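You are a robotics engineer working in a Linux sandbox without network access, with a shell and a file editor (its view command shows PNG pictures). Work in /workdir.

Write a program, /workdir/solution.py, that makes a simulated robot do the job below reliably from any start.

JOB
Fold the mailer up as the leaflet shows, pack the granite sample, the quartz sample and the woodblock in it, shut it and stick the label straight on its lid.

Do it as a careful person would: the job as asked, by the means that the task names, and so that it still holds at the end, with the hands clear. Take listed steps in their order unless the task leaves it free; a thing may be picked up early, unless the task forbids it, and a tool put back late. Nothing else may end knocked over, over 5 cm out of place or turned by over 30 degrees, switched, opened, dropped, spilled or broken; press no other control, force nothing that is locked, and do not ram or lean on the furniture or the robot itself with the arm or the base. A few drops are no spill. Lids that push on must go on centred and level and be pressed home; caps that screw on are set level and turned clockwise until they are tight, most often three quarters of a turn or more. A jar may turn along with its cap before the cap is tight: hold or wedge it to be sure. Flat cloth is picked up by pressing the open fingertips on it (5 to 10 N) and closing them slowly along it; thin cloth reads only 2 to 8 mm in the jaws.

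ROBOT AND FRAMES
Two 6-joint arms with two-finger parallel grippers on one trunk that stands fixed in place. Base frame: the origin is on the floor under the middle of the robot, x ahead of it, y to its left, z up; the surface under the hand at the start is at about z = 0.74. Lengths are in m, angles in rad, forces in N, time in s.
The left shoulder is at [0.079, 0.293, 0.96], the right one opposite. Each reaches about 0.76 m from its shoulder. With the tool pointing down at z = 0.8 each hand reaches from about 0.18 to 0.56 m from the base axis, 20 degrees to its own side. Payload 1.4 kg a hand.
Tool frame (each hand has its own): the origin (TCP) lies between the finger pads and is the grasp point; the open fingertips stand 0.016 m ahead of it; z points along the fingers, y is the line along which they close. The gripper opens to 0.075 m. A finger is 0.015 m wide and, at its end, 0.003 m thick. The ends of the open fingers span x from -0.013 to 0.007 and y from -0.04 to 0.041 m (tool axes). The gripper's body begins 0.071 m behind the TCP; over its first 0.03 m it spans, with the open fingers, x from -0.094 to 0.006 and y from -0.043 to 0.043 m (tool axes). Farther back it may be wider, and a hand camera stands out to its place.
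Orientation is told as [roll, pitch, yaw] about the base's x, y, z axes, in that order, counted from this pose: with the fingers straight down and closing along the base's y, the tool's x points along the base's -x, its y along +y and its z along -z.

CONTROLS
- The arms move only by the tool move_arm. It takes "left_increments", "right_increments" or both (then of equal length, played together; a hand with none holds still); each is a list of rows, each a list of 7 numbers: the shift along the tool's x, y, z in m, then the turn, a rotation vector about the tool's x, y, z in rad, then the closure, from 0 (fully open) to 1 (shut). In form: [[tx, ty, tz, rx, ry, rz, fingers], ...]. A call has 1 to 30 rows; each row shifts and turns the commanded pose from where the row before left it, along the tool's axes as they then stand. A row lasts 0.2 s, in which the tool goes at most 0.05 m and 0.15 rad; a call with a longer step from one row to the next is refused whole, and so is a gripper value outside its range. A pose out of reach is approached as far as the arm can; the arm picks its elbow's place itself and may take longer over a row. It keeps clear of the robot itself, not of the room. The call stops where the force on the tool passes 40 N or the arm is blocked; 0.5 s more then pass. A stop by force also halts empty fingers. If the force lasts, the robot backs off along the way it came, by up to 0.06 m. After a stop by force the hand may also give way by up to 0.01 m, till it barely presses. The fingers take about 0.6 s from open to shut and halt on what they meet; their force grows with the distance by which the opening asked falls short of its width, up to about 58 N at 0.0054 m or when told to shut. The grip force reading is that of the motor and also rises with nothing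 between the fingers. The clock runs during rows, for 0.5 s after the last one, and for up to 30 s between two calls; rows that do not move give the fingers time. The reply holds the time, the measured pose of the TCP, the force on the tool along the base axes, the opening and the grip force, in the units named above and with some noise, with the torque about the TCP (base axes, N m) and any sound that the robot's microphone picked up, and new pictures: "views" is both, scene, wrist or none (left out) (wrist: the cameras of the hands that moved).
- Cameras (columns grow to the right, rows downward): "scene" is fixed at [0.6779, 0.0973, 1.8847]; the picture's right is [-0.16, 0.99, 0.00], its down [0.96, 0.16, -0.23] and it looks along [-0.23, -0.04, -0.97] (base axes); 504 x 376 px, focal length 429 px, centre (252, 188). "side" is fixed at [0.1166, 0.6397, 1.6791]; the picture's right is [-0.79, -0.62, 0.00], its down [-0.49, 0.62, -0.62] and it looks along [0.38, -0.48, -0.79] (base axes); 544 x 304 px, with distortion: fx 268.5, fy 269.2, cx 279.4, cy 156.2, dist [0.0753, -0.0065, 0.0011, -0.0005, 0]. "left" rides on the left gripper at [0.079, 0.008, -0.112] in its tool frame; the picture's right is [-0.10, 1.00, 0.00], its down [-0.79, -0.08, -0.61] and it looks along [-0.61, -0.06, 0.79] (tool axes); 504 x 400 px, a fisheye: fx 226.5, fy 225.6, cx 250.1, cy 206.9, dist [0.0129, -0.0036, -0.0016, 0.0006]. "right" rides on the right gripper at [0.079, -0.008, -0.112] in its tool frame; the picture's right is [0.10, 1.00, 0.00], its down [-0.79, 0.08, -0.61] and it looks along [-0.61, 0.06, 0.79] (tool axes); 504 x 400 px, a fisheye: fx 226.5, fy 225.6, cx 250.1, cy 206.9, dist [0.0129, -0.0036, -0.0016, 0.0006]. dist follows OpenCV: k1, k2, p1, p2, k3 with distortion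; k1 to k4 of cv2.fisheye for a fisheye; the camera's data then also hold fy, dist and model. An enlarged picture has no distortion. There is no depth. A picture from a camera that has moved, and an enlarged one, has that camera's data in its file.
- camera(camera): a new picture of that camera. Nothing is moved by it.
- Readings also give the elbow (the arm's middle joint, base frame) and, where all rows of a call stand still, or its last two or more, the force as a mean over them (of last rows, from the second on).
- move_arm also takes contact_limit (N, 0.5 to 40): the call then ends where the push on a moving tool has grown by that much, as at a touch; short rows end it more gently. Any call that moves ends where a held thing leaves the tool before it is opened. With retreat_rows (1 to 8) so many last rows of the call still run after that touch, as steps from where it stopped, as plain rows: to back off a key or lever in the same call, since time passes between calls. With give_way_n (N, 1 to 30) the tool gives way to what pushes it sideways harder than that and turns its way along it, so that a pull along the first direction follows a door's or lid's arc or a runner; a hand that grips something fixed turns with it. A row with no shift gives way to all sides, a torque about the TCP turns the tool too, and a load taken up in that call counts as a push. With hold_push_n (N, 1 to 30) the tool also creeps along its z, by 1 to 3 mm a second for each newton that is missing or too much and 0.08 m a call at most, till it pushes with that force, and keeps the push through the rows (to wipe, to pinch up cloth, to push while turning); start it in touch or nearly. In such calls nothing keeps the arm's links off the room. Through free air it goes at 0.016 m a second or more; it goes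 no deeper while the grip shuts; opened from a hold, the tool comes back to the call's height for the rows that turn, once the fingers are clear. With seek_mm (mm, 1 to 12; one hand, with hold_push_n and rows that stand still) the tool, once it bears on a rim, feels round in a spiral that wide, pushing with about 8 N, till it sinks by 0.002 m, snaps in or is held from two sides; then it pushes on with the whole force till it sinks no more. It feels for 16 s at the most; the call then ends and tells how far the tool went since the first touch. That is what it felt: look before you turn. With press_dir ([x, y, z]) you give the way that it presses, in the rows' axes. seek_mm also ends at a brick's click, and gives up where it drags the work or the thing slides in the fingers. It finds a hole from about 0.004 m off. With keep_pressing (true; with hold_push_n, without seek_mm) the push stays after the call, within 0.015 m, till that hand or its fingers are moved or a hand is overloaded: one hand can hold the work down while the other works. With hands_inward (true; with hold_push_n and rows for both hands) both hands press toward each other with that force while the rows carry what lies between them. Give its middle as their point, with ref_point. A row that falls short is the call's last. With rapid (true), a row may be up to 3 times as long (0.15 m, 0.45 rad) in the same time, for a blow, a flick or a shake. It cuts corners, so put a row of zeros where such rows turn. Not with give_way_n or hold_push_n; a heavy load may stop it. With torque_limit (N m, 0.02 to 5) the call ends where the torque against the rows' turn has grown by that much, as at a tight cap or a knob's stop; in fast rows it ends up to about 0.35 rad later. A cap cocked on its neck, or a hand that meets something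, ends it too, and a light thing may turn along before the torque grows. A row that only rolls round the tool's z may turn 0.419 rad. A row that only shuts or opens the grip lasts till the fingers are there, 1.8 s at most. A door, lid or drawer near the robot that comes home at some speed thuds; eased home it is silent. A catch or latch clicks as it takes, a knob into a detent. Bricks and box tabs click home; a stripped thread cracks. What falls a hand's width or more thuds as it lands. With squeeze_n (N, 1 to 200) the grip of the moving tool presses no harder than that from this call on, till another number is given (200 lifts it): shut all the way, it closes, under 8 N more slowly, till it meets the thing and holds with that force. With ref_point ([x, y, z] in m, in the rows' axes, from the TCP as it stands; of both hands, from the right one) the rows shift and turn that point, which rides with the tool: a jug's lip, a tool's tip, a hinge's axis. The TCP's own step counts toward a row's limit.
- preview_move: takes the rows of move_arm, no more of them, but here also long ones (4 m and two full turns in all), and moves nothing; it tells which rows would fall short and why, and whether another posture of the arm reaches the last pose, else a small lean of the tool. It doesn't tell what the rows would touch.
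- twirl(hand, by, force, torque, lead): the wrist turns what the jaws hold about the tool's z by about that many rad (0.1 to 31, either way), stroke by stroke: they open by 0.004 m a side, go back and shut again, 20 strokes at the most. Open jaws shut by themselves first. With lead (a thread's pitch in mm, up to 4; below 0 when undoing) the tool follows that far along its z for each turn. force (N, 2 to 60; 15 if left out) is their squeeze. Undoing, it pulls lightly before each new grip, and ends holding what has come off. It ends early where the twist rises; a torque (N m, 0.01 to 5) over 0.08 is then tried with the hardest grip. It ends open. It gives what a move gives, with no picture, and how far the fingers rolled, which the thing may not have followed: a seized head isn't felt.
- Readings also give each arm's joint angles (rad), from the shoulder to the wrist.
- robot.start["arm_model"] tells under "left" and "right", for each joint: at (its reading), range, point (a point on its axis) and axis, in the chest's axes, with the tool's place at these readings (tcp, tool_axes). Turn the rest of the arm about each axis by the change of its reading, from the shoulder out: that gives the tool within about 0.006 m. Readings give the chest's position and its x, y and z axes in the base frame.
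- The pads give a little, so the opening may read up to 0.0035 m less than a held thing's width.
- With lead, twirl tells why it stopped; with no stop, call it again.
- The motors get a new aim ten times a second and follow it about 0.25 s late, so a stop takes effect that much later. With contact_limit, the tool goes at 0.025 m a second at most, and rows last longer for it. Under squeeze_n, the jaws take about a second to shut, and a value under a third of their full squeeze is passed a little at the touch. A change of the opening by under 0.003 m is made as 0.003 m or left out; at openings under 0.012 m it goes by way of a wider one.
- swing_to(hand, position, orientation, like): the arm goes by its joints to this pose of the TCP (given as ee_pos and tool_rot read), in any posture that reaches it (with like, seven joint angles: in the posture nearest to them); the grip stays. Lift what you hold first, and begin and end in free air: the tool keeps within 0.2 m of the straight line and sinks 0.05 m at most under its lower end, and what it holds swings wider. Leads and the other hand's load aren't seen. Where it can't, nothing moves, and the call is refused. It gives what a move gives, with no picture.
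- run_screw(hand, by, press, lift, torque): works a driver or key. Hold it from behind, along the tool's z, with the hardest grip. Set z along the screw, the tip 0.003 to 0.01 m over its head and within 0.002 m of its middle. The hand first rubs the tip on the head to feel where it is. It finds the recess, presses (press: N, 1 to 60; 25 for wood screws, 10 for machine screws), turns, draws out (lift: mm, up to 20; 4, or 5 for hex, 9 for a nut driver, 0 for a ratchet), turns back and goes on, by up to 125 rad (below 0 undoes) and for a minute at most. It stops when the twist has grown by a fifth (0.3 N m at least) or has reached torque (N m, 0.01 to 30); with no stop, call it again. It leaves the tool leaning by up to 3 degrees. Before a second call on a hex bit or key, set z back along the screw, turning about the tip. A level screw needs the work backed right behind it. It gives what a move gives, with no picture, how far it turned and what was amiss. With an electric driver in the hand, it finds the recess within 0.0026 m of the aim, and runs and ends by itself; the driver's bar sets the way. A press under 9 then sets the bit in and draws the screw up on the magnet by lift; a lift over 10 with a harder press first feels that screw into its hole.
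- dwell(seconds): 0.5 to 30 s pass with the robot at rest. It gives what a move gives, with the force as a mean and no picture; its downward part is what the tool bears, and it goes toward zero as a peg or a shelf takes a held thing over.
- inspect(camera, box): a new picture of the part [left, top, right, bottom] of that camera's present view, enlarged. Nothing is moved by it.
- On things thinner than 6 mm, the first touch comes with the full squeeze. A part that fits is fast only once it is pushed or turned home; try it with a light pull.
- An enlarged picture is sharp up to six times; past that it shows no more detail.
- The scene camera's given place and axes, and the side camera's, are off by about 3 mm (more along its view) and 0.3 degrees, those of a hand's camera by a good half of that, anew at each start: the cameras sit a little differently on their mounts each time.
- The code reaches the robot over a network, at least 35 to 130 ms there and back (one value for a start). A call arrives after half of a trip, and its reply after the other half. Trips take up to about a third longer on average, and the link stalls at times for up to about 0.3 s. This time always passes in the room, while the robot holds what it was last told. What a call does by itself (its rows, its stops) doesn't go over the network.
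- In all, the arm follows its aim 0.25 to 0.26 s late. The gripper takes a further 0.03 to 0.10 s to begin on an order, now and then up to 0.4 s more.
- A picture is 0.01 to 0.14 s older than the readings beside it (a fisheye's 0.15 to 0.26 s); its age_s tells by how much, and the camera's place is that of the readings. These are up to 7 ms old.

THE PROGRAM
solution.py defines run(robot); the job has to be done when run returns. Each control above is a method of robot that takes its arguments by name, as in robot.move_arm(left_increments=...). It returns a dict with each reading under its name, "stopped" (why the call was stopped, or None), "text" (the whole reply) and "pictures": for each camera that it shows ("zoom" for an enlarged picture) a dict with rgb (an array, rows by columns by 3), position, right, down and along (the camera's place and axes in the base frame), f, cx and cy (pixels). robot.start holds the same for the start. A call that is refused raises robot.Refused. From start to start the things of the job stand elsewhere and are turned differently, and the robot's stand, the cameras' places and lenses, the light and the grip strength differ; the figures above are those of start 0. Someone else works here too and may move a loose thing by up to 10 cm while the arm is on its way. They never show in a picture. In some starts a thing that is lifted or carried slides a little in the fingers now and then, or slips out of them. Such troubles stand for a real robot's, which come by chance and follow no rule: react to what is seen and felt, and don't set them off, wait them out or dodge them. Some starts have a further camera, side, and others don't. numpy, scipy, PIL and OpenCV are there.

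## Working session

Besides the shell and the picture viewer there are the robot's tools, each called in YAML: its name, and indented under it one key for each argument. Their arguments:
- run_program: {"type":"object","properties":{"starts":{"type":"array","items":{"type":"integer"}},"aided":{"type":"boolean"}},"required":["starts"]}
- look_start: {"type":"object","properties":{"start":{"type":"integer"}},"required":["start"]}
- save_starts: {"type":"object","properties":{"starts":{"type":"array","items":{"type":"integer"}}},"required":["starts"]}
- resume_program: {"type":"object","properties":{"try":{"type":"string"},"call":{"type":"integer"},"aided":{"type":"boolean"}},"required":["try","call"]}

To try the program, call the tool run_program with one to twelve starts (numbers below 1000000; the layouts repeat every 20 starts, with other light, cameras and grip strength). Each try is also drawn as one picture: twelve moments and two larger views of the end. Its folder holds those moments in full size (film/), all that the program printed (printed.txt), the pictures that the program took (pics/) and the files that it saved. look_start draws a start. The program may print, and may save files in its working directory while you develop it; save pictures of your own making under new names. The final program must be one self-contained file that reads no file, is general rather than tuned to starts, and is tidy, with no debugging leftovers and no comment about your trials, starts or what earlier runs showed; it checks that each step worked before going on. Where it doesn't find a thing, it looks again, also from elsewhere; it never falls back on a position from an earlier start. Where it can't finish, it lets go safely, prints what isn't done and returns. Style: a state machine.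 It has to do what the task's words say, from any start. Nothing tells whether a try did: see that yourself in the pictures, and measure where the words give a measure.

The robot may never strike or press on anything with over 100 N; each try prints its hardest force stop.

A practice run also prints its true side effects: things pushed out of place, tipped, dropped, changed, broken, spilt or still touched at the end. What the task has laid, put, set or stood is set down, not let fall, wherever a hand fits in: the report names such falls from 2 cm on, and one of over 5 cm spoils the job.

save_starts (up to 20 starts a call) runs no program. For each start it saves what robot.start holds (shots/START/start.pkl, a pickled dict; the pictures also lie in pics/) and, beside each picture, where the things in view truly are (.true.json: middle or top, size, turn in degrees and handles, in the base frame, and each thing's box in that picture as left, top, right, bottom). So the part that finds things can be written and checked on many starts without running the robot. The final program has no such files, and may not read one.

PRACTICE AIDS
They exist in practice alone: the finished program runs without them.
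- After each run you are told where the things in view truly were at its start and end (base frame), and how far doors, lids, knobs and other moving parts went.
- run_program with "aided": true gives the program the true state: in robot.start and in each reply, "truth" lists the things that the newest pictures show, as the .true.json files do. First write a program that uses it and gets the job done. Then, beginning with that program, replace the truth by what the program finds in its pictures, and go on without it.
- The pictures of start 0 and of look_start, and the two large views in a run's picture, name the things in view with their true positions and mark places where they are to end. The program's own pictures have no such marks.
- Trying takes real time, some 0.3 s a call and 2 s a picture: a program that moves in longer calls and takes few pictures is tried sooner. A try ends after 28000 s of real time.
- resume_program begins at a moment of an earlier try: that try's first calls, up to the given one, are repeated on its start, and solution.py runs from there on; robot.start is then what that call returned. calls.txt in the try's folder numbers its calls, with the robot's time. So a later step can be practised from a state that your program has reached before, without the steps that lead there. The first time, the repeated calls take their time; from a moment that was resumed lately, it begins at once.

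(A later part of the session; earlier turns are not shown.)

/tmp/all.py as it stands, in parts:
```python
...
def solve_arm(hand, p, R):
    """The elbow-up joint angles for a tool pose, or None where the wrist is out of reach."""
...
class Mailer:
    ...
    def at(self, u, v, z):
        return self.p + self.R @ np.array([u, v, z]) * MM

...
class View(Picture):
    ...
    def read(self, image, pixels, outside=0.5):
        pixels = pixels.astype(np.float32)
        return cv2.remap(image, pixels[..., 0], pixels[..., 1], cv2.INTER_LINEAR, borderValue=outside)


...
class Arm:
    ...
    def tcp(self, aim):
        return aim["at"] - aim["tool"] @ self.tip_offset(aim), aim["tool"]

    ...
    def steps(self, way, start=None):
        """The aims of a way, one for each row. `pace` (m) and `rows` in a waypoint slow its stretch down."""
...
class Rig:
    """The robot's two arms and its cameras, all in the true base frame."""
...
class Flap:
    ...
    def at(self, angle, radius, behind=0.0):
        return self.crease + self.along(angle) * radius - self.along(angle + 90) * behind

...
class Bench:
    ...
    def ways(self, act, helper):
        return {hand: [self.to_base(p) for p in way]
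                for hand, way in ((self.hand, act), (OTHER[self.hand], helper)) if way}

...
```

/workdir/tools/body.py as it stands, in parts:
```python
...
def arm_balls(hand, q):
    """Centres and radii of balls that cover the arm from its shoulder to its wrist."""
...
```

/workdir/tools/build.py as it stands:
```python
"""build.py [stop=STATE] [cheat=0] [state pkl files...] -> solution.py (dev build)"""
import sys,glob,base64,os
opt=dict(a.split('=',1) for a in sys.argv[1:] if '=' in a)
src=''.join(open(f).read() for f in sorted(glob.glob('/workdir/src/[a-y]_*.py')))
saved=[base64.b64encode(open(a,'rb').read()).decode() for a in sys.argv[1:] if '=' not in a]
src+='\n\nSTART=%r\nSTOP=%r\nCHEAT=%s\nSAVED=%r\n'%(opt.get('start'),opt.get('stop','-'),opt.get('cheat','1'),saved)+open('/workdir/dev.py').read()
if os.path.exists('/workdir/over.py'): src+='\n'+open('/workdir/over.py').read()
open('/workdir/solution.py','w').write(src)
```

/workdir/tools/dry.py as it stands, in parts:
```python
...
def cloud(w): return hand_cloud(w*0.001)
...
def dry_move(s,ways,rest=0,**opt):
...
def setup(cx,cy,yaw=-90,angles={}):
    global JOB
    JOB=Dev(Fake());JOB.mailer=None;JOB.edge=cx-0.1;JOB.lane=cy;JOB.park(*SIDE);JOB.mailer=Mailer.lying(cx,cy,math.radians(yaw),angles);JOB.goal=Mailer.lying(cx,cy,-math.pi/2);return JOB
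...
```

View /workdir/view/a.png

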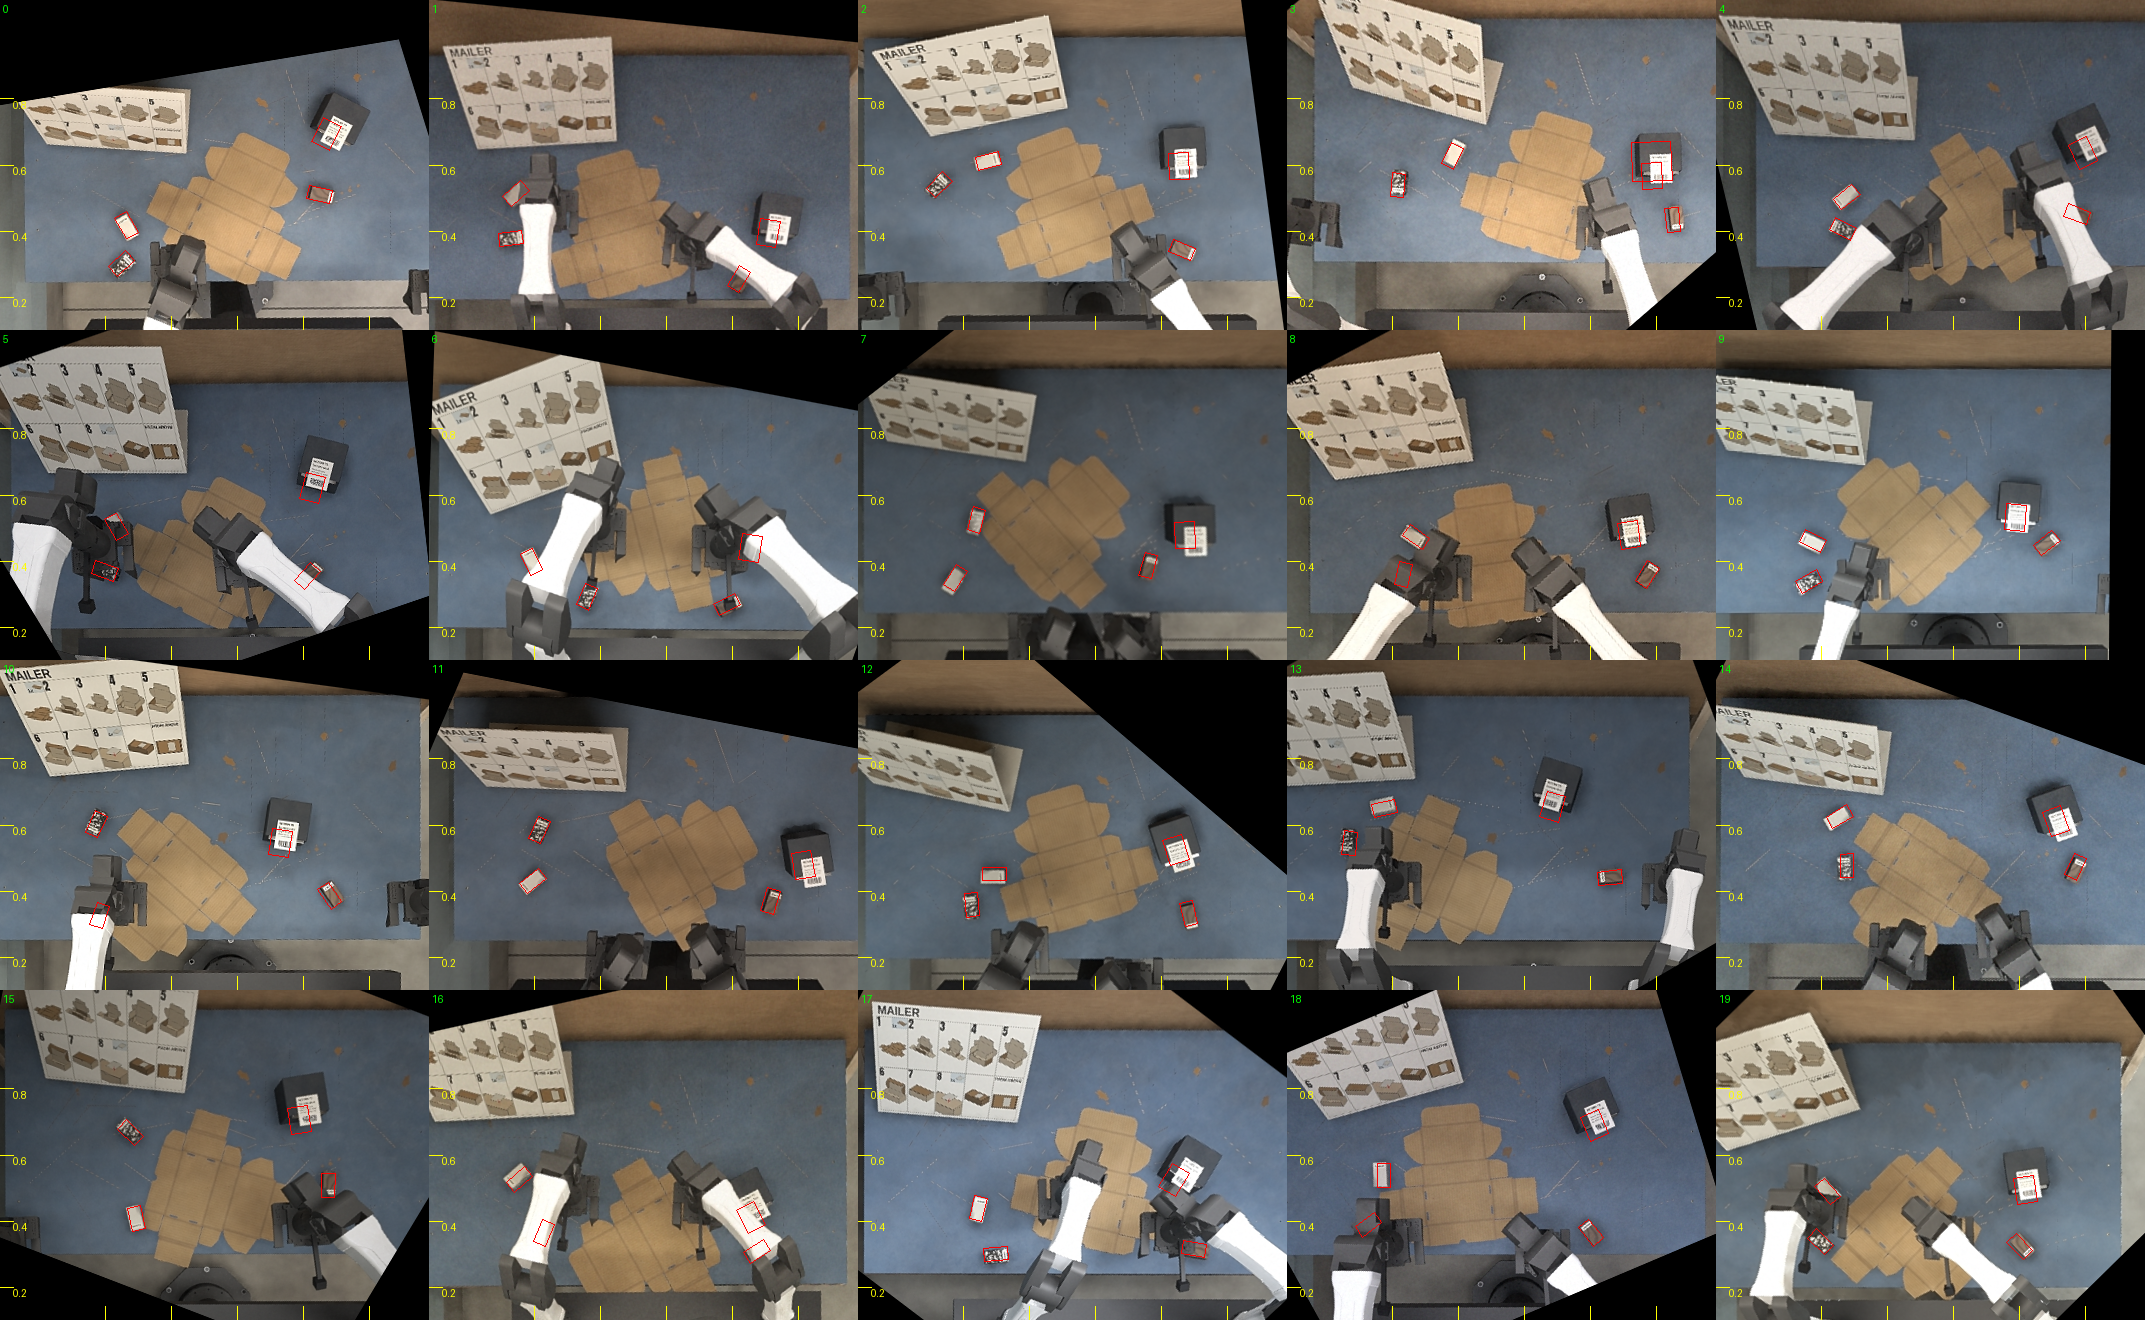

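```bash
cd /workdir && cat tools/body.py | head -40; cat > tools/swept.py <<'E'
"""lowest z (mm) of hands/arms over the mailer frame, per state -> /tmp/swept.pkl"""
import sys
sys.argv=['x']
exec(open('/workdir/tools/dry.py').read().split("if __name__")[0])
MAPS={}
def rec_move(s,ways,rest=0,**opt):
    aims={h:s.arms[h].steps(w) for h,w in ways.items()}
    if JOB.mailer and getattr(JOB,'cur',None):
        Z=MAPS.setdefault(JOB.cur,np.full((120,100),999.))
        for h,aa in aims.items():
            for aim in aa:
                p,R=s.arms[h].tcp(aim);pts=cloud(int(round(aim['gap']*200))*5)@R.T+p;q=solve_arm(h,p,R)
                if q is not None:
                    B=arm_balls(h,q)[8:];pts=np.r_[pts,*[B[:,:3]+B[:,3:]*d for d in ((0,0,-1),(.7,0,-.7),(-.7,0,-.7),(0,.7,-.7),(0,-.7,-.7))]]
                m=(pts-JOB.mailer.p)@JOB.mailer.R*1000;i=np.clip((m[:,0]+600)//10,0,119).astype(int);j=np.clip((m[:,1]+500)//10,0,99).astype(int)
                np.minimum.at(Z,(i,j),m[:,2])
    return dry_move(s,ways,rest,**opt)
Rig.move=rec_move;STRIDE=1000
import io,contextlib
for cy in (-0.02,0.1):
    job=setup(0.34,cy);job.edge=0.245;state='front_wall'
    while state and state!='take_label':
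        job.cur=state if state not in('to_middle',) else None
        with contextlib.redirect_stdout(io.StringIO()):
            if state=='pack': state='wings';continue
            state=getattr(job,state)()
pickle.dump(MAPS,open('/tmp/swept.pkl','wb'))
for st,Z in MAPS.items():
    for lim in (26,85,150):
        rows=[]
        for j in range(30,80,4):
            ii=np.where((Z[:,j:j+4]<lim).any(1))[0]
            if len(ii): rows.append('v%d:%d..%d'%(j*10-500,ii[0]*10-600,ii[-1]*10-590))
        if lim<100 or 1: print(st,lim,' '.join(rows))
E
python tools/build.py && python tools/swept.py
```

```text
from scipy.spatial import cKDTree

TIP = 0.016
FINGER = np.array([[0, -5, 2.5], [20, -23, 7], [30, -33, 9], [52, -54, 19], [68, -94, 26], [80, -94, 27]]) * 1e-3


def hand_cloud(opening, pitch=0.008):
    """Points on the hand's skin in the tool's frame."""
    pts = []
    for h in np.r_[0, 0.004, np.arange(0.008, 0.081, pitch)]:
        x0, t = np.interp(h, FINGER[:, 0], FINGER[:, 1]), np.interp(h, FINGER[:, 0], FINGER[:, 2])
        for x in np.linspace(x0, 0.007, int((0.007 - x0) / pitch) + 2):
            pts += [(x, s * (opening / 2 + y), h) for s in (-1, 1) for y in (0, t / 2, t)]
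    pts += [(x, y, h) for x in np.linspace(-0.096, 0.007, 11) for y in np.linspace(-0.043, 0.043, 9) for h in (0.08, 0.105)]
    pts += [(-0.044 + 0.029 * math.cos(a), 0.029 * math.sin(a), h)
            for a in np.linspace(0, 6.28, 16) for h in np.arange(0.11, 0.17, 0.011)]
    pts += [(-0.093, y, 0.126) for y in (-0.016, 0, 0.016)]
    pts += [(x, 0, 0.138) for x in np.arange(-0.01, 0.08, 0.01)]
    pts += [(0.088 + a, y, 0.138 + b) for a, b in ((0.016, 0), (0, 0.016), (-0.016, 0), (0, -0.016)) for y in (-0.019, 0, 0.019)]
    pts = np.array(pts)
    pts[:, 2] = TIP - pts[:, 2]
    return pts


def arm_balls(hand, q):
    """Centres and radii of balls that cover the arm from its shoulder to its wrist."""
    P, A, _, _ = chain(hand, q)
    balls = []
    for a, b, r in ((P[1], P[2], 0.045), (P[2], P[3], 0.045), (P[3], P[4], 0.045)):
        balls += [(*(a + (b - a) * k), r) for k in np.linspace(0, 1, int(np.linalg.norm(b - a) / 0.03) + 2)]
    balls += [(*(P[4] + A[4] * SIDE[hand] * k), 0.037) for k in (0.03, 0.06)]
    return np.array(balls)
front_wall 26 v-160:-10..50 v-120:20..50 v-80:10..50 v-40:40..50 v0:-40..10 v40:-20..0
front_wall 85 v-200:-60..60 v-160:-60..60 v-120:-60..100 v-80:-60..210 v-40:-160..190 v0:-170..90 v40:-90..20 v80:-80..10
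front_wall 150 v-200:-60..60 v-160:-60..200 v-120:-380..440 v-80:-360..410 v-40:-310..320 v0:-230..120 v40:-170..40 v80:-100..20 v120:-80..0
ears 26 v-120:-150..150 v-80:-150..150 v-40:-150..150 v0:-90..90 v40:-180..180 v80:-180..180
ears 85 v-200:-190..190 v-160:-200..200 v-120:-210..210 v-80:-210..210 v-40:-200..200 v0:-230..230 v40:-230..230 v80:-220..220 v120:-220..220
ears 150 v-200:-190..190 v-160:-220..220 v-120:-230..230 v-80:-240..240 v-40:-230..230 v0:-230..230 v40:-230..230 v80:-220..220 v120:-230..230 v160:-140..140
sides 26 v-40:-260..260 v0:-270..270 v40:-180..180
sides 85 v-120:-140..140 v-80:-150..150 v-40:-290..290 v0:-300..300 v40:-310..310 v80:-220..220
sides 150 v-160:-280..280 v-120:-270..270 v-80:-270..270 v-40:-290..290 v0:-300..300 v40:-310..310 v80:-270..270
back_wall 26 v-40:10..50
back_wall 85 v-160:-60..140 v-120:-60..140 v-80:-40..50 v-40:-50..130 v0:-30..130 v40:-20..130 v80:70..150 v120:80..150
back_wall 150 v-200:-60..-30 v-160:-80..160 v-120:-60..170 v-80:-70..170 v-40:-90..180 v0:-50..180 v40:-40..180 v80:60..170 v120:70..170 v160:70..170
first_side 26 v-40:-130..-60
first_side 85 v-200:-120..-70 v-160:-120..130 v-80:-150..-30 v-40:-280..150 v0:-140..140
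first_side 150 v-200:-150..130 v-160:-150..130 v-120:-100..110 v-80:-220..150 v-40:-310..150 v0:-300..150 v40:-140..-100
second_side 26 v-40:60..130
second_side 85 v-200:80..120 v-160:70..120 v-80:30..150 v-40:-110..280 v0:30..140
second_side 150 v-200:-150..150 v-160:-150..150 v-120:80..100 v-80:-150..220 v-40:-150..310 v0:-120..300 v40:100..140
wings 26 
wings 85 v-80:-130..130 v-40:-130..130
wings 150 v-200:-200..200 v-160:-220..220 v-120:-240..240 v-80:-230..230 v-40:-240..240 v0:-260..280 v40:-300..300 v80:-300..300 v120:-300..300 v160:-300..300
tuck 26 
tuck 85 
tuck 150 v-40:70..190 v0:80..160
shut 26 
shut 85 v-120:30..60 v-80:-130..70 v-40:-130..60
shut 150 v-200:-240..-170 v-160:-250..60 v-120:-190..210 v-80:-210..210 v-40:-200..210 v0:-180..80
```

```bash
cd /workdir; ls; wc -l src/*.py dev.py; cat src/j_lid.py
```

```text
dev.py
exp
old
pics
runs
shots
solution.py
src
start0
tools
view
  103 src/a_kin.py
   55 src/b_cam.py
  125 src/c_model.py
  133 src/d_track.py
  320 src/e_rig.py
  122 src/g_work.py
  325 src/h_fold.py
   98 src/i_pack.py
  105 src/j_lid.py
   99 src/k_label.py
  121 dev.py
 1606 total


class Closing(Packing):
    """The states that bend the lid's flaps and shut it."""

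    def steady(self):
        """The helper presses on the top of its side wall, leaning well away from the lid."""
        self.work(helper=[dict(at=(-103, -25, 120), tool=(-10, 36, -28), gap=0, pad=0)], rest=2)
        self.observe(OTHER[self.hand])
        self.press_on(OTHER[self.hand], (-101, -25, 69), 16, (-10, 36, -28))
        self.note("hold")

    def wing(self):
        """The shut fingertips come from the side and swing the wing round until it nearly meets the lid."""
        def finger(a, behind=3.0, force=1.7):
            flap = Flap((92, 59 - 6 * cos_sin(a)[0] * bool(force), 120), (1, 0, 0), 54.5, (0, -1, 0))
            return dict(at=flap.at(a, 41, behind + np.interp(a, (0, 70), (5, 0))), push=flap.push(a, 0, force),
                        tool=blend(a, (0, 60, 110, 165), [(0, 4, 60), (0, 12, 58), (0, 40, 45), (0, 58, 20)]))

        first = finger(0, 22, 0)
        self.work([dict(first, at=first["at"] + (45, -30, 10), gap=0, pad=0), dict(at=first["at"] + (45, 0, 0)), first])
        for begin, end in ((0, 45), (54, 99), (108, 162)):
            self.work([finger(a) for a in sweep(begin, end, 9)], rest=1)
            self.note("wing")
        self.rig.wait(8)
        self.work([finger(a, force=0) for a in sweep(162, 75, 22)] + [dict(at=(140, -10, 130))], rest=2)
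        self.note("wing bent", (self.hand, "side"))
        self.mailer = self.mailer.folded({self.hand + " wing": 90})

    def wings(self):
        for self.hand in ("left", "right"):
            self.steady()
            self.wing()
            if self.hand == "left":
                self.work(helper=self.lift_off("right", 120))
        return "tuck"

    @staticmethod
    def tuck_flap(lid, u=0.0):
        """The tuck flap for a lid shut by so many degrees; its angle counts from upright."""
        crease = Flap((u, 59, 64.5), (0, 0, 1), 114.4, (0, -1, 0)).at(lid, 114.4)
        return Flap(crease, (0, 0, 1), 57.6, (0, -1, 0))

    def tuck(self):
        """The tuck flap is taken by its corner and cranked over."""
        self.hand = "right"

        def grip(angle, out=0.0, force=0.0):
            lid = np.interp(angle, (0, 40, 105), (0, 0, -27))
            pose = rot(EY, -math.radians(lid + angle)) @ tool(90, 48)
            at = self.tuck_flap(lid, 46).at(lid + angle, 32) - out * rot(EZ, math.pi / 2) @ pose[:, 2]
            return dict(at=at, tool=pose, push=(0, force * (1.2 - lid / 20), 0))

        self.work([dict(at=(170, 20, 200), tool=(60, 45, 0)), dict(grip(0, 60), gap=70, pad=0), dict(grip(0), pace=15), dict(gap=0, rows=4)],
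                  rest=2, squeeze_n=200)
        self.note("gripped", (self.hand, "side"))
        for begin, end in ((0, 78), (84, 105)):
            self.work([grip(a, force=1) for a in sweep(begin, end, 6)], rest=1)
            self.note("cranked", (self.hand, "side"))
        self.work([grip(a) for a in sweep(105, 52, 8)] + [dict(gap=30, rows=3), grip(52, 60)], rest=1)
        self.note("tuck bent", (self.hand, "side"))
        self.observe(self.hand, {"lid": -5, "tuck": 54})
        return "shut"

    def shut(self):
        """One fingertip keeps the tuck flap bent in while the other draws the lid down, and then presses it home."""
        self.hand = "right"
        cover = Flap((40, 59, 64.5), (0, 0, 1), 114.4, (0, -1, 0))

        def jaws(lid, tuck, spare=0.0, closing=0.0):
            flap, swing = self.tuck_flap(lid, 40), np.interp(lid, (5, 60), (-4, 28))
            radius = np.interp(lid, (10, 50, 70), (45, 42, 32))
            depth, aside = radius * np.array(cos_sin(180 + swing - lid - tuck))
            gap = aside + max(depth, 0) * math.tan(math.radians(max(lid - swing, 0))) + 3
            push = flap.push(lid + tuck, 0, np.interp(tuck, (50, 95), (0, 2.6))) + cover.push(lid, 0, closing)
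            return dict(at=flap.at(lid + tuck, radius, 1.5) + (0, 0, 3), tool=rot(EY, -math.radians(swing)) @ tool(90, 42),
                        gap=min(gap + spare, 75), pad=1, push=push, rows=3)

        lid, tuck = self.mailer.angles["lid"], self.mailer.angles["tuck"]
        first = jaws(lid, tuck, 26)
        self.work([dict(at=(130, -10, 235), tool=(70, 45, 0)), dict(first, at=first["at"] + (0, 0, 25))],
                  self.lift_off("left", 100) + [dict(at=(-170, -30, 130))], rest=1)
        self.note("over", (self.hand, "side"))
        self.work([first, jaws(lid + 3, 70, 22, -0.5), jaws(lid + 5, 85, 20, -0.7), jaws(lid + 5, 100, 18, -0.7), jaws(lid + 5, 114, 16, -0.3)], rest=1)
        self.note("pushed", (self.hand, "side"))
        closing = 2.6
        for lid in (lid + 9, 17, 26, 35, 44, 52, 59, 65, 70):
            self.work([jaws(lid, np.interp(lid, (35, 52, 62, 72), (109, 113, 113, 108)), 0, closing)], rest=1)
            self.note("pushed %d %.1f" % (lid, closing), (self.hand, "side") if lid in (35, 59, 70) else None)
            closing = np.clip(closing + 0.09 * (self.aim_of(self.hand) - self.place_of(self.hand)) @ cover.along(lid + 70), 1, 6)
        self.work([dict(at=cover.at(75, 88, 4.5), tool=rot(EY, -0.2) @ tool(90, 40), pad=-1, gap=44, push=(0, -1, -3), rows=3),
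                   dict(at=cover.at(81, 93, 4.5), tool=(90, 36, 0), gap=50, rows=3)], rest=1)
        self.note("opened", (self.hand, "side"))
        self.work([dict(at=cover.at(90, 95, 3), pace=5, push=(0, 0, -4)), dict(push=(0, 0, -8), rows=2)], rest=2)
        self.note("pressed", (self.hand, "side"))
        self.work(self.lift_off("right", 100), rest=2)
        self.note("at once", ("right",))
        self.press_on("right", (0, -42, 69), 10, (40, 20, 0))
        self.note("pressed", (self.hand, "side"))
        self.rig.wait(10)
        self.work(self.lift_off("right", 130), rest=2)
        self.note("shut", ("right", "side", "scene"))
        self.rig.wait(15)
        self.note("later", ("right",))
        return None
```

```bash
cd /workdir; cat src/e_rig.py src/g_work.py
```

```text
TIP = 0.016
OPEN = 0.075
STIFFNESS = np.array([88.0, 78.0, 82.0, 10.5, 10.2, 10.5])
FLEX = np.array([0.0026, 0.0007, 0.0013, 0.007, 0.008, 0.0126])
FRICTION = np.radians([0.15, 0.4, 0.45, 0.35, 0.2, 0.15])
NO_PUSH = np.zeros(3)


class Trouble(Exception):
    """A step could not be carried out as planned."""


def cross_matrix(v):
    return np.cross(np.eye(3), v)


def hand_skin():
    """Points on the hand (tool frame, fingers shut), and which finger's opening moves each of them."""
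    points = [(x, side * y, h, side) for h, back, thick in ((0, 5, 2), (12, 16, 5), (30, 33, 9), (52, 54, 19), (68, 94, 26))
              for x in np.linspace(-back, 7, 2 + back // 18) for y in (0, thick) for side in (-1, 1)]
    points += [(x, y, h, 0) for x in np.linspace(-96, 7, 6) for y in np.linspace(-43, 43, 5) for h in (80, 105)]
    points += [(30 * c - 44, 30 * s, h, 0) for c, s in map(cos_sin, range(0, 360, 45)) for h in (125, 145, 165)]
    points += [(x, y, h, 0) for x in (20, 45, 72, 104) for y in (-19, 19) for h in (122, 154)]
    points = np.array(points, float)
    return np.c_[points[:, :2] * MM, TIP - points[:, 2] * MM], points[:, 3]


SKIN, SKIN_FINGER = hand_skin()


class Box:
    """An upright box that the arms have to keep off."""

    def __init__(self, middle, size, yaw=0.0):
        self.middle, self.half, self.R = np.array(middle, float), np.array(size) / 2, rot(EZ, yaw)

    def distance(self, points):
        beyond = np.abs((points - self.middle) @ self.R) - self.half
        return np.linalg.norm(np.maximum(beyond, 0), axis=-1) + np.minimum(beyond.max(-1), 0)


TRUNK = Box((0, 0, 0.865), (0.28, 0.8, 0.07))


class Arm:
    """One arm: how it truly stands for its readings, and what to command for a wanted pose and push.

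    An aim is a dict: `at`, the place of the fingertips (of one of them with `pad` = +-1); `tool`, the tool's axes;
    `gap`, the opening; `push`, the force that the tips are to exert."""

    def __init__(self, hand, reading):
        self.hand = hand
        self.home = solve_arm(hand, np.array([0.38, 0.3 * SIDE[hand], 0.85]), DOWN)
        self.set_errors(np.zeros(15))
        self.reading, self.aim = reading, {"pad": 0, "push": NO_PUSH, "gap": reading[hand + "_width"]}
        self.let_be()
        (p, R), camera = self.commanded, Picture(reading["pictures"][hand])
        self.camera = R.T @ (camera.position - p), camera.axes @ R

    def set_errors(self, errors):
        """The joints' offsets, the camera's shift and turn on its mount, and the tool's shift at the home pose."""
        self.offsets, self.mount = errors[:6], errors[6:12]
        self.shift = errors[12:] + chain(self.hand, self.home)[2] - chain(self.hand, self.home + self.offsets)[2]

    def let_be(self):
        """Takes the present pose as the commanded one, as the robot does after a stop."""
        self.commanded = self.read_pose
        self.aim = {**self.aim, "at": self.tip, "tool": self.pose[1], "push": NO_PUSH}
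        self.drag = np.zeros(6)

    @property
    def read_pose(self):
        return np.array(self.reading[self.hand + "_ee_pos"]), from_rpy(self.reading[self.hand + "_tool_rot"])

    @property
    def angles(self):
        """The joint readings; the tool's pose tells them more steadily, except near a straight elbow."""
        read, q = np.delete(np.array(self.reading[self.hand + "_joint angles"]), 2), solve_arm(self.hand, *self.read_pose)
        return q if q is not None and np.abs(q - read).max() < 0.03 else read

    @property
    def width(self):
        return self.reading[self.hand + "_width"]

    @property
    def push(self):
        return -np.array(self.reading.get(self.hand + "_mean force", self.reading[self.hand + "_wrist_force"]))

    @property
    def true_angles(self):
        points, axes, p, _ = chain(self.hand, self.angles)
        load = self.push if np.any(self.aim["push"]) else NO_PUSH
        return self.angles + self.offsets - FLEX * (np.cross(axes, p - points) @ load)

    @property
    def pose(self):
        _, _, p, R = chain(self.hand, self.true_angles)
        return p + self.shift, R

    @property
    def tip(self):
        p, R = self.pose
        return p + R @ self.tip_offset(self.aim)

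    @staticmethod
    def tip_offset(aim):
        return np.array([0, aim["pad"] * aim["gap"] / 2, TIP])

    def tcp(self, aim):
        return aim["at"] - aim["tool"] @ self.tip_offset(aim), aim["tool"]

    def joints(self, aim):
        p, R = self.tcp(aim)
        return solve_arm(self.hand, p - self.shift, R)

    def steps(self, way, start=None):
        """The aims of a way, one for each row. `pace` (m) and `rows` in a waypoint slow its stretch down."""
        a, out = start or self.aim, []
        for point in way:
            b = {key: point.get(key, a[key]) for key in a}
            a = {**a, "pad": b["pad"], "at": self.tcp(a)[0] + a["tool"] @ self.tip_offset({**a, "pad": b["pad"]})}
            b["at"] = point.get("at", a["at"])
            turn = rotvec(a["tool"].T @ b["tool"])
            if np.linalg.norm(turn) > 2:
                turn = max(turn, turn - 2 * math.pi * unit(turn), key=lambda t: margin(
                    self.hand, (self.tcp(a)[0] + self.tcp(b)[0]) / 2, a["tool"] @ from_rotvec(t / 2)))
            first, last = self.joints(a), self.joints(b)
            count = math.ceil(max(point.get("rows", 1), np.linalg.norm(b["at"] - a["at"]) / point.get("pace", 0.03),
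                                  np.linalg.norm(turn) / 0.12, np.linalg.norm(b["push"] - a["push"]) / 6,
                                  0 if first is None or last is None else np.abs(last - first).max() / 0.14,
                                  abs(b["gap"] - a["gap"]) / 0.025) - 1e-9)
            for t in np.arange(1, count + 1) / count:
                out.append({**{key: a[key] + (b[key] - a[key]) * t for key in ("at", "gap", "push")},
                            "tool": a["tool"] @ from_rotvec(turn * t), "pad": b["pad"]})
            a = b
        return out

    def leeway(self, aim, boxes=()):
        """How far (m) the arm stays from the boxes and the trunk at this aim; ten degrees to a joint's stop count as 0.01."""
        p, R = self.tcp(aim)
        room = margin(self.hand, p, R) / 17.5
        if room <= 0:
            return room
        joints = chain(self.hand, solve_arm(self.hand, p, R))[0]
        arm = np.r_[np.linspace(joints[2], joints[3], 6), joints[4:]]
        skin = p + (SKIN + np.outer(SKIN_FINGER, EY) * aim["gap"] / 2) @ R.T
        return min(room, *(min(box.distance(skin).min(), box.distance(arm).min() - 0.045) for box in (TRUNK, *boxes)))

    def commands(self, aims):
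        """The poses to command for these aims, with the joints' offsets, give and friction allowed for."""
        out, drag = [], self.drag
        last = self.joints(self.aim)
        for aim in aims:
            q = self.joints(aim)
            if q is None:
                raise Trouble(f"the {self.hand} hand does not reach there")
            points, axes, _, _ = chain(self.hand, q)
            torque = np.cross(axes, aim["at"] - self.shift - points) @ aim["push"]
            drag = np.clip(drag + (0 if last is None else q - last) / 0.006, -1, 1)
            wanted = q - self.offsets + torque * (1 / STIFFNESS + FLEX) + drag * FRICTION
            out.append((chain(self.hand, np.clip(wanted, Q_LOW + 0.03, Q_HIGH - 0.03))[2:], drag, aim))
            last = q
        return out

    def place_view(self, view, q):
        """Puts a hand camera's view where it truly was at these joint readings; returns how the errors move it."""
        points, axes, p, R = chain(self.hand, q + self.offsets)
        place = p + R @ (self.camera[0] + self.mount[:3])
        view.position, view.axes = place + self.shift, self.camera[1] @ from_rotvec(self.mount[3:]).T @ R.T
        home_points, home_axes, home, _ = chain(self.hand, self.home + self.offsets)
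        moves = np.cross(axes, place - points) - np.cross(home_axes, home - home_points)
        return np.block([[moves.T, R, np.zeros((3, 3)), np.eye(3)], [axes.T, np.zeros((3, 3)), R, np.zeros((3, 3))]])


class Rig:
    """The robot's two arms and its cameras, all in the true base frame."""

    def __init__(self, robot):
        self.robot = robot
        self.arms = {hand: Arm(hand, robot.start) for hand in SIDE}
        self.scene_error = np.zeros(6)
        self.scene = None
        self.clicks = 0

    def take(self, reading):
        self.clicks += str(reading.get("heard")).count("click")
        for arm in self.arms.values():
            arm.reading = reading

    def rows_for(self, aims):
        """The robot's rows for the hands' aims: for each hand the numbers, the commanded pose, the drag and the aim."""
        rows, poses = [], {hand: self.arms[hand].commanded for hand in aims}
        for plan in zip(*(self.arms[hand].commands(a) for hand, a in aims.items())):
            plan = dict(zip(aims, plan))
            steps = {hand: (plan[hand][0][0] - p, rotvec(R.T @ plan[hand][0][1])) for hand, (p, R) in poses.items()}
            parts = 1 + int(max(max(np.linalg.norm(s) / 0.049, np.linalg.norm(t) / 0.148) for s, t in steps.values()))
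            for _ in range(parts):
                row = {}
                for hand, (shift, turn) in steps.items():
                    (p, R), (_, drag, aim) = poses[hand], plan[hand]
                    poses[hand] = p + shift / parts, R @ from_rotvec(turn / parts)
                    numbers = [*(R.T @ shift / parts), *(turn / parts), np.clip(1 - aim["gap"] / OPEN, 0, 1)]
                    row[hand] = [float(n) for n in numbers], poses[hand], drag, aim
                rows.append(row)
        return rows

    def move(self, ways, rest=0, carrying=False, **options):
        """Plays the hands' ways together, then `rest` rows that stand still. Returns False if it was stopped.

        Card that passes out of the jaws stops the robot as a lost load does; unless `carrying`, the move goes on."""
        aims = {hand: self.arms[hand].steps(way) for hand, way in ways.items()}
        count = max(map(len, aims.values())) + rest
        rows = self.rows_for({hand: a + a[-1:] * (count - len(a)) for hand, a in aims.items()})
        while rows:
            size = math.ceil(len(rows) / math.ceil(len(rows) / 30))
            chunk, rows = rows[:size], rows[size:]
            try:
                reply = self.robot.move_arm(**{h + "_increments": [r[h][0] for r in chunk] for h in chunk[0]}, **options)
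            except self.robot.Refused as refusal:
                raise Trouble(f"a move was refused: {refusal}")
            self.take(reply)
            lost = re.search(r"row (\d+).*left the tool", reply["text"])
            if lost and not carrying:
                rows = chunk[min(int(lost[1]), len(chunk) - 1):] + rows
                for arm in self.arms.values():
                    arm.commanded = arm.read_pose
                rows = self.rows_for({hand: [row[hand][3] if hand in row else arm.aim for row in rows]
                                      for hand, arm in self.arms.items()})
                continue
            for hand, (_, *state) in chunk[-1].items():
                self.arms[hand].commanded, self.arms[hand].drag, self.arms[hand].aim = state
            if reply["stopped"] or "out of reach" in reply["text"]:
                for hand in SIDE if reply["stopped"] else chunk[0]:
                    self.arms[hand].let_be()
                return False
        return True

    def go(self, ways, rest=0, **options):
        """A move that has to run to its end."""
        if not self.move(ways, rest, **options):
            raise Trouble("a move was stopped on its way")

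    def wait(self, seconds):
        self.take(self.robot.dwell(seconds=seconds))

    def snap(self, hand):
        """A picture of a hand's camera, taken with the arm at rest, and the joint readings that place it."""
        arm = self.arms[hand]
        for _ in range(3):
            (p, R), view = arm.read_pose, View(self.robot.camera(camera=hand)["pictures"][hand])
            if np.linalg.norm(p + R @ arm.camera[0] - view.position) < 0.004:
                break
            self.wait(0.6)
        return view, arm.true_angles - arm.offsets

    def look(self, hand):
        view, q = self.snap(hand)
        self.arms[hand].place_view(view, q)
        return view

    def place_scene(self, view):
        view.position = view.nominal[0] + self.scene_error[:3]
        view.axes = view.nominal[1] @ from_rotvec(self.scene_error[3:]).T
        return view

    def overview(self, around=None, half=0.3):
        """A picture of the scene camera, enlarged around a place if one is given."""
        if around is None or self.scene is None:
            view = self.scene = View(self.robot.camera(camera="scene")["pictures"]["scene"])
        else:
            height, width = self.scene.red.shape
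            size = half * self.scene.f[0] / np.linalg.norm(around - self.scene.position) * np.array([width / height, 1])
            middle = self.scene.project(around)
            box = np.clip(np.r_[middle - size, middle + size], 0, [width, height] * 2)
            view = View(self.robot.inspect(camera="scene", box=[int(b) for b in box])["pictures"]["zoom"])
        view.nominal = view.position, view.axes
        return self.place_scene(view)

    def calibrate(self, shots, scene, blank):
        """Finds the arms' and the cameras' errors from pictures of the flat blank.

        Returns the blank and how many pictures the worse of the two hands has added."""
        arm_spread = np.r_[np.radians([0.7, 0.6, 0.7, 2.8, 2.2, 2.4]), [0.0016] * 3, [0.003] * 3, [0.003] * 3]
        prior = np.diag(1 / np.r_[arm_spread, arm_spread, [0.003] * 3, [0.004] * 3, 0.03, 0.03, 0.1] ** 2)
        noise = np.diag([0.0008] * 3 + [0.003] * 3) ** 2
        x, doubt, used = np.zeros(39), np.linalg.inv(prior), []
        start = np.array([*blank.p[:2], blank.yaw])
        for searches in ([(40, 28, 18, 12, 8, 5, 3), (16, 10, 6, 4, 3)], [(24, 14, 8, 5, 3), (8, 5, 3)], [(6, 4, 3, 3)]):
            knowledge, pull, used = prior.copy(), -prior @ x, []
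            for hand, view, q in [("scene", scene, None)] + shots:
                H = np.zeros((6, 39))
                if hand == "scene":
                    self.place_scene(view)
                    H[:, 30:36] = np.eye(6)
                else:
                    first = 15 * list(SIDE).index(hand)
                    H[:, first:first + 15] = self.arms[hand].place_view(view, q)
                H[:3] -= cross_matrix(blank.p - view.position) @ H[3:]
                H = -H
                H[[0, 1, 5], [36, 37, 38]] = 1
                spread = H @ doubt @ H.T + noise
                seen, told, agreeing = max((fit_mailer(view, blank, 4 * spread, reaches=r) for r in searches),
                                           key=lambda fit: fit[2])
                miss = np.r_[seen.p - blank.p, rotvec(seen.R @ blank.R.T)]
                blur = np.linalg.inv(told + np.eye(6))
                if agreeing >= 130:
                    weight = np.linalg.inv(blur + noise) / (1 + miss @ np.linalg.solve(blur + spread, miss) / 20)
                    knowledge += H.T @ weight @ H
                    pull += H.T @ weight @ miss
                    used.append(hand)
            doubt = np.linalg.inv(knowledge)
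            x = x + doubt @ pull
            for arm, errors in zip(self.arms.values(), (x[:15], x[15:30])):
                arm.set_errors(errors)
            self.scene_error = x[30:36]
            blank = Mailer.lying(*(start + x[36:]))
        for arm in self.arms.values():
            arm.aim = {**arm.aim, "at": arm.tip, "tool": arm.pose[1]}
        return blank, min(used.count(hand) for hand in SIDE)


OTHER = {"left": "right", "right": "left"}
SHOULDER = {hand: np.array([0.06, 0.3 * s, 0.96]) for hand, s in SIDE.items()}


def easy_tool(hand, at, least=0.0):
    """The tool as it reaches a place most easily: turned away from the shoulder, tilted more the farther it is."""
    x, y, _ = at - SHOULDER[hand]
    return tool(math.degrees(math.atan2(y, x)), max(least, np.interp(math.hypot(x, y), (0.38, 0.62), (0, 40))))


class Flap:
    """A panel that turns about its crease, from `out` toward `up`; all in the mailer's frame (mm, degrees, N)."""

    def __init__(self, crease, out, length, up=(0, 0, 1)):
        self.crease, self.out, self.up = np.array(crease, float), np.array(out, float), np.array(up, float)
        self.length = length

    def along(self, angle):
        c, s = cos_sin(angle)
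        return self.out * c + self.up * s

    def at(self, angle, radius, behind=0.0):
        return self.crease + self.along(angle) * radius - self.along(angle + 90) * behind

    def push(self, angle, inward, onward):
        return self.along(angle + 90) * onward - self.along(angle) * inward


def hand_up(pose):
    """The way from the fingertips to the wrist in the mailer's frame."""
    return -(rot(EZ, math.pi / 2) @ tool(*pose))[:, 2]


def blend(x, marks, values):
    return np.array([np.interp(x, marks, column) for column in zip(*values)])


def sweep(first, last, step):
    return np.linspace(first, last, math.ceil(abs(last - first) / step) + 1)


def land(u, v, z=CARD, push=4.0, over=110.0, **aim):
    """The way down onto a level surface, ending with a push on it."""
    return [dict(at=(u, v, over), push=(0, 0, 0), **aim), dict(at=(u, v, z + 14)), dict(at=(u, v, z - 1), pace=4),
            dict(push=(0, 0, -push))]


class Bench:
    """Moves and looks in the mailer's own frame.

    Ways are written for the right hand as the one that acts and the left as its helper, in mm, degrees and N,
    with the tool as (heading, tilt, lean) and a heading of 0 toward the lid. For the left hand they are mirrored."""

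    def __init__(self, robot):
        self.rig = Rig(robot)
        self.arms = self.rig.arms
        self.mailer = None
        self.hand = "right"
        self.blocks, self.fixtures, self.berths = [], [], list(BERTHS)

    def to_base(self, point):
        flip, out = np.array([-SIDE[self.hand], 1, 1]), dict(point)
        if "at" in point:
            out["at"] = self.mailer.at(*flip * point["at"])
        if "push" in point:
            out["push"] = self.mailer.R @ (flip * point["push"])
        if "tool" in point:
            R = point["tool"] if np.ndim(point["tool"]) == 2 else tool(*point["tool"])
            mirror = np.diag([1, flip[0], 1])
            out["tool"] = self.mailer.R @ rot(EZ, math.pi / 2) @ mirror @ R @ mirror
        for key, factor in (("pad", int(flip[0])), ("gap", MM), ("pace", MM)):
            if key in point:
                out[key] = point[key] * factor
        return out

    def ways(self, act, helper):
        return {hand: [self.to_base(p) for p in way]
                for hand, way in ((self.hand, act), (OTHER[self.hand], helper)) if way}

    def work(self, act=(), helper=(), rest=0, **options):
        self.rig.go(self.ways(act, helper), rest, **options)

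    def place_of(self, hand):
        """Where a hand's fingertips are, as the ways name places."""
        return (self.arms[hand].tip - self.mailer.p) @ self.mailer.R / MM * (-SIDE[self.hand], 1, 1)

    def aim_of(self, hand):
        return (self.arms[hand].aim["at"] - self.mailer.p) @ self.mailer.R / MM * (-SIDE[self.hand], 1, 1)

    def lift_off(self, hand, height=110.0):
        """The way straight up from wherever the hand is."""
        u, v, z = self.aim_of(hand)
        return [dict(push=(0, 0, 0)), dict(at=(u, v, max(z, height)))]

    def press_on(self, hand, spot, push, pose):
        """Sets a hand's shut fingertips down on a narrow spot; what it misses from just above is made up for."""
        role, spot = "act" if hand == self.hand else "helper", np.array(spot, float)
        over = dict(at=(*spot[:2], max(self.aim_of(hand)[2], spot[2] + 15)), tool=pose, gap=0, pad=0, push=(0, 0, 0))
        self.work(**{role: [over, dict(at=spot + (0, 0, 10), pace=15)]}, rest=2)
        spot -= (self.place_of(hand) - self.aim_of(hand)) * (1, 1, 0)
        self.work(**{role: [dict(at=spot - (0, 0, 1), pace=4), dict(push=(0, 0, -push), rows=3)]}, rest=2)

    def park(self, *hands):
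        """Takes hands up and back to their own sides, out of the scene camera's way."""
        ways = {}
        for hand in hands:
            at = self.arms[hand].aim["at"]
            ways[hand] = [dict(push=NO_PUSH), dict(at=np.r_[at[:2], max(at[2], 0.88)], pace=0.04),
                          dict(at=np.array([0.21, 0.46 * SIDE[hand], 0.93]), tool=tool(40 * SIDE[hand]), pad=0, pace=0.04)]
        self.rig.go(ways)

    def observe(self, hand=None, expect=None, spread=8.0):
        """Finds the mailer anew in a picture, and the angles of the panels that `expect` has guesses for."""
        view = self.rig.look(hand) if hand else self.rig.overview(self.mailer.at(0, 47, 0))
        expect = expect or {}
        doubt = np.diag([0.008, 0.008, 0.001, 0.003, 0.003, 0.04]) ** 2
        seen, _, agreeing = fit_mailer(view, self.mailer.folded(expect), doubt, dict.fromkeys(expect, spread))
        if agreeing >= 40:
            self.mailer = Mailer(seen.p, rot(EZ, seen.yaw), seen.angles)
        return agreeing
```

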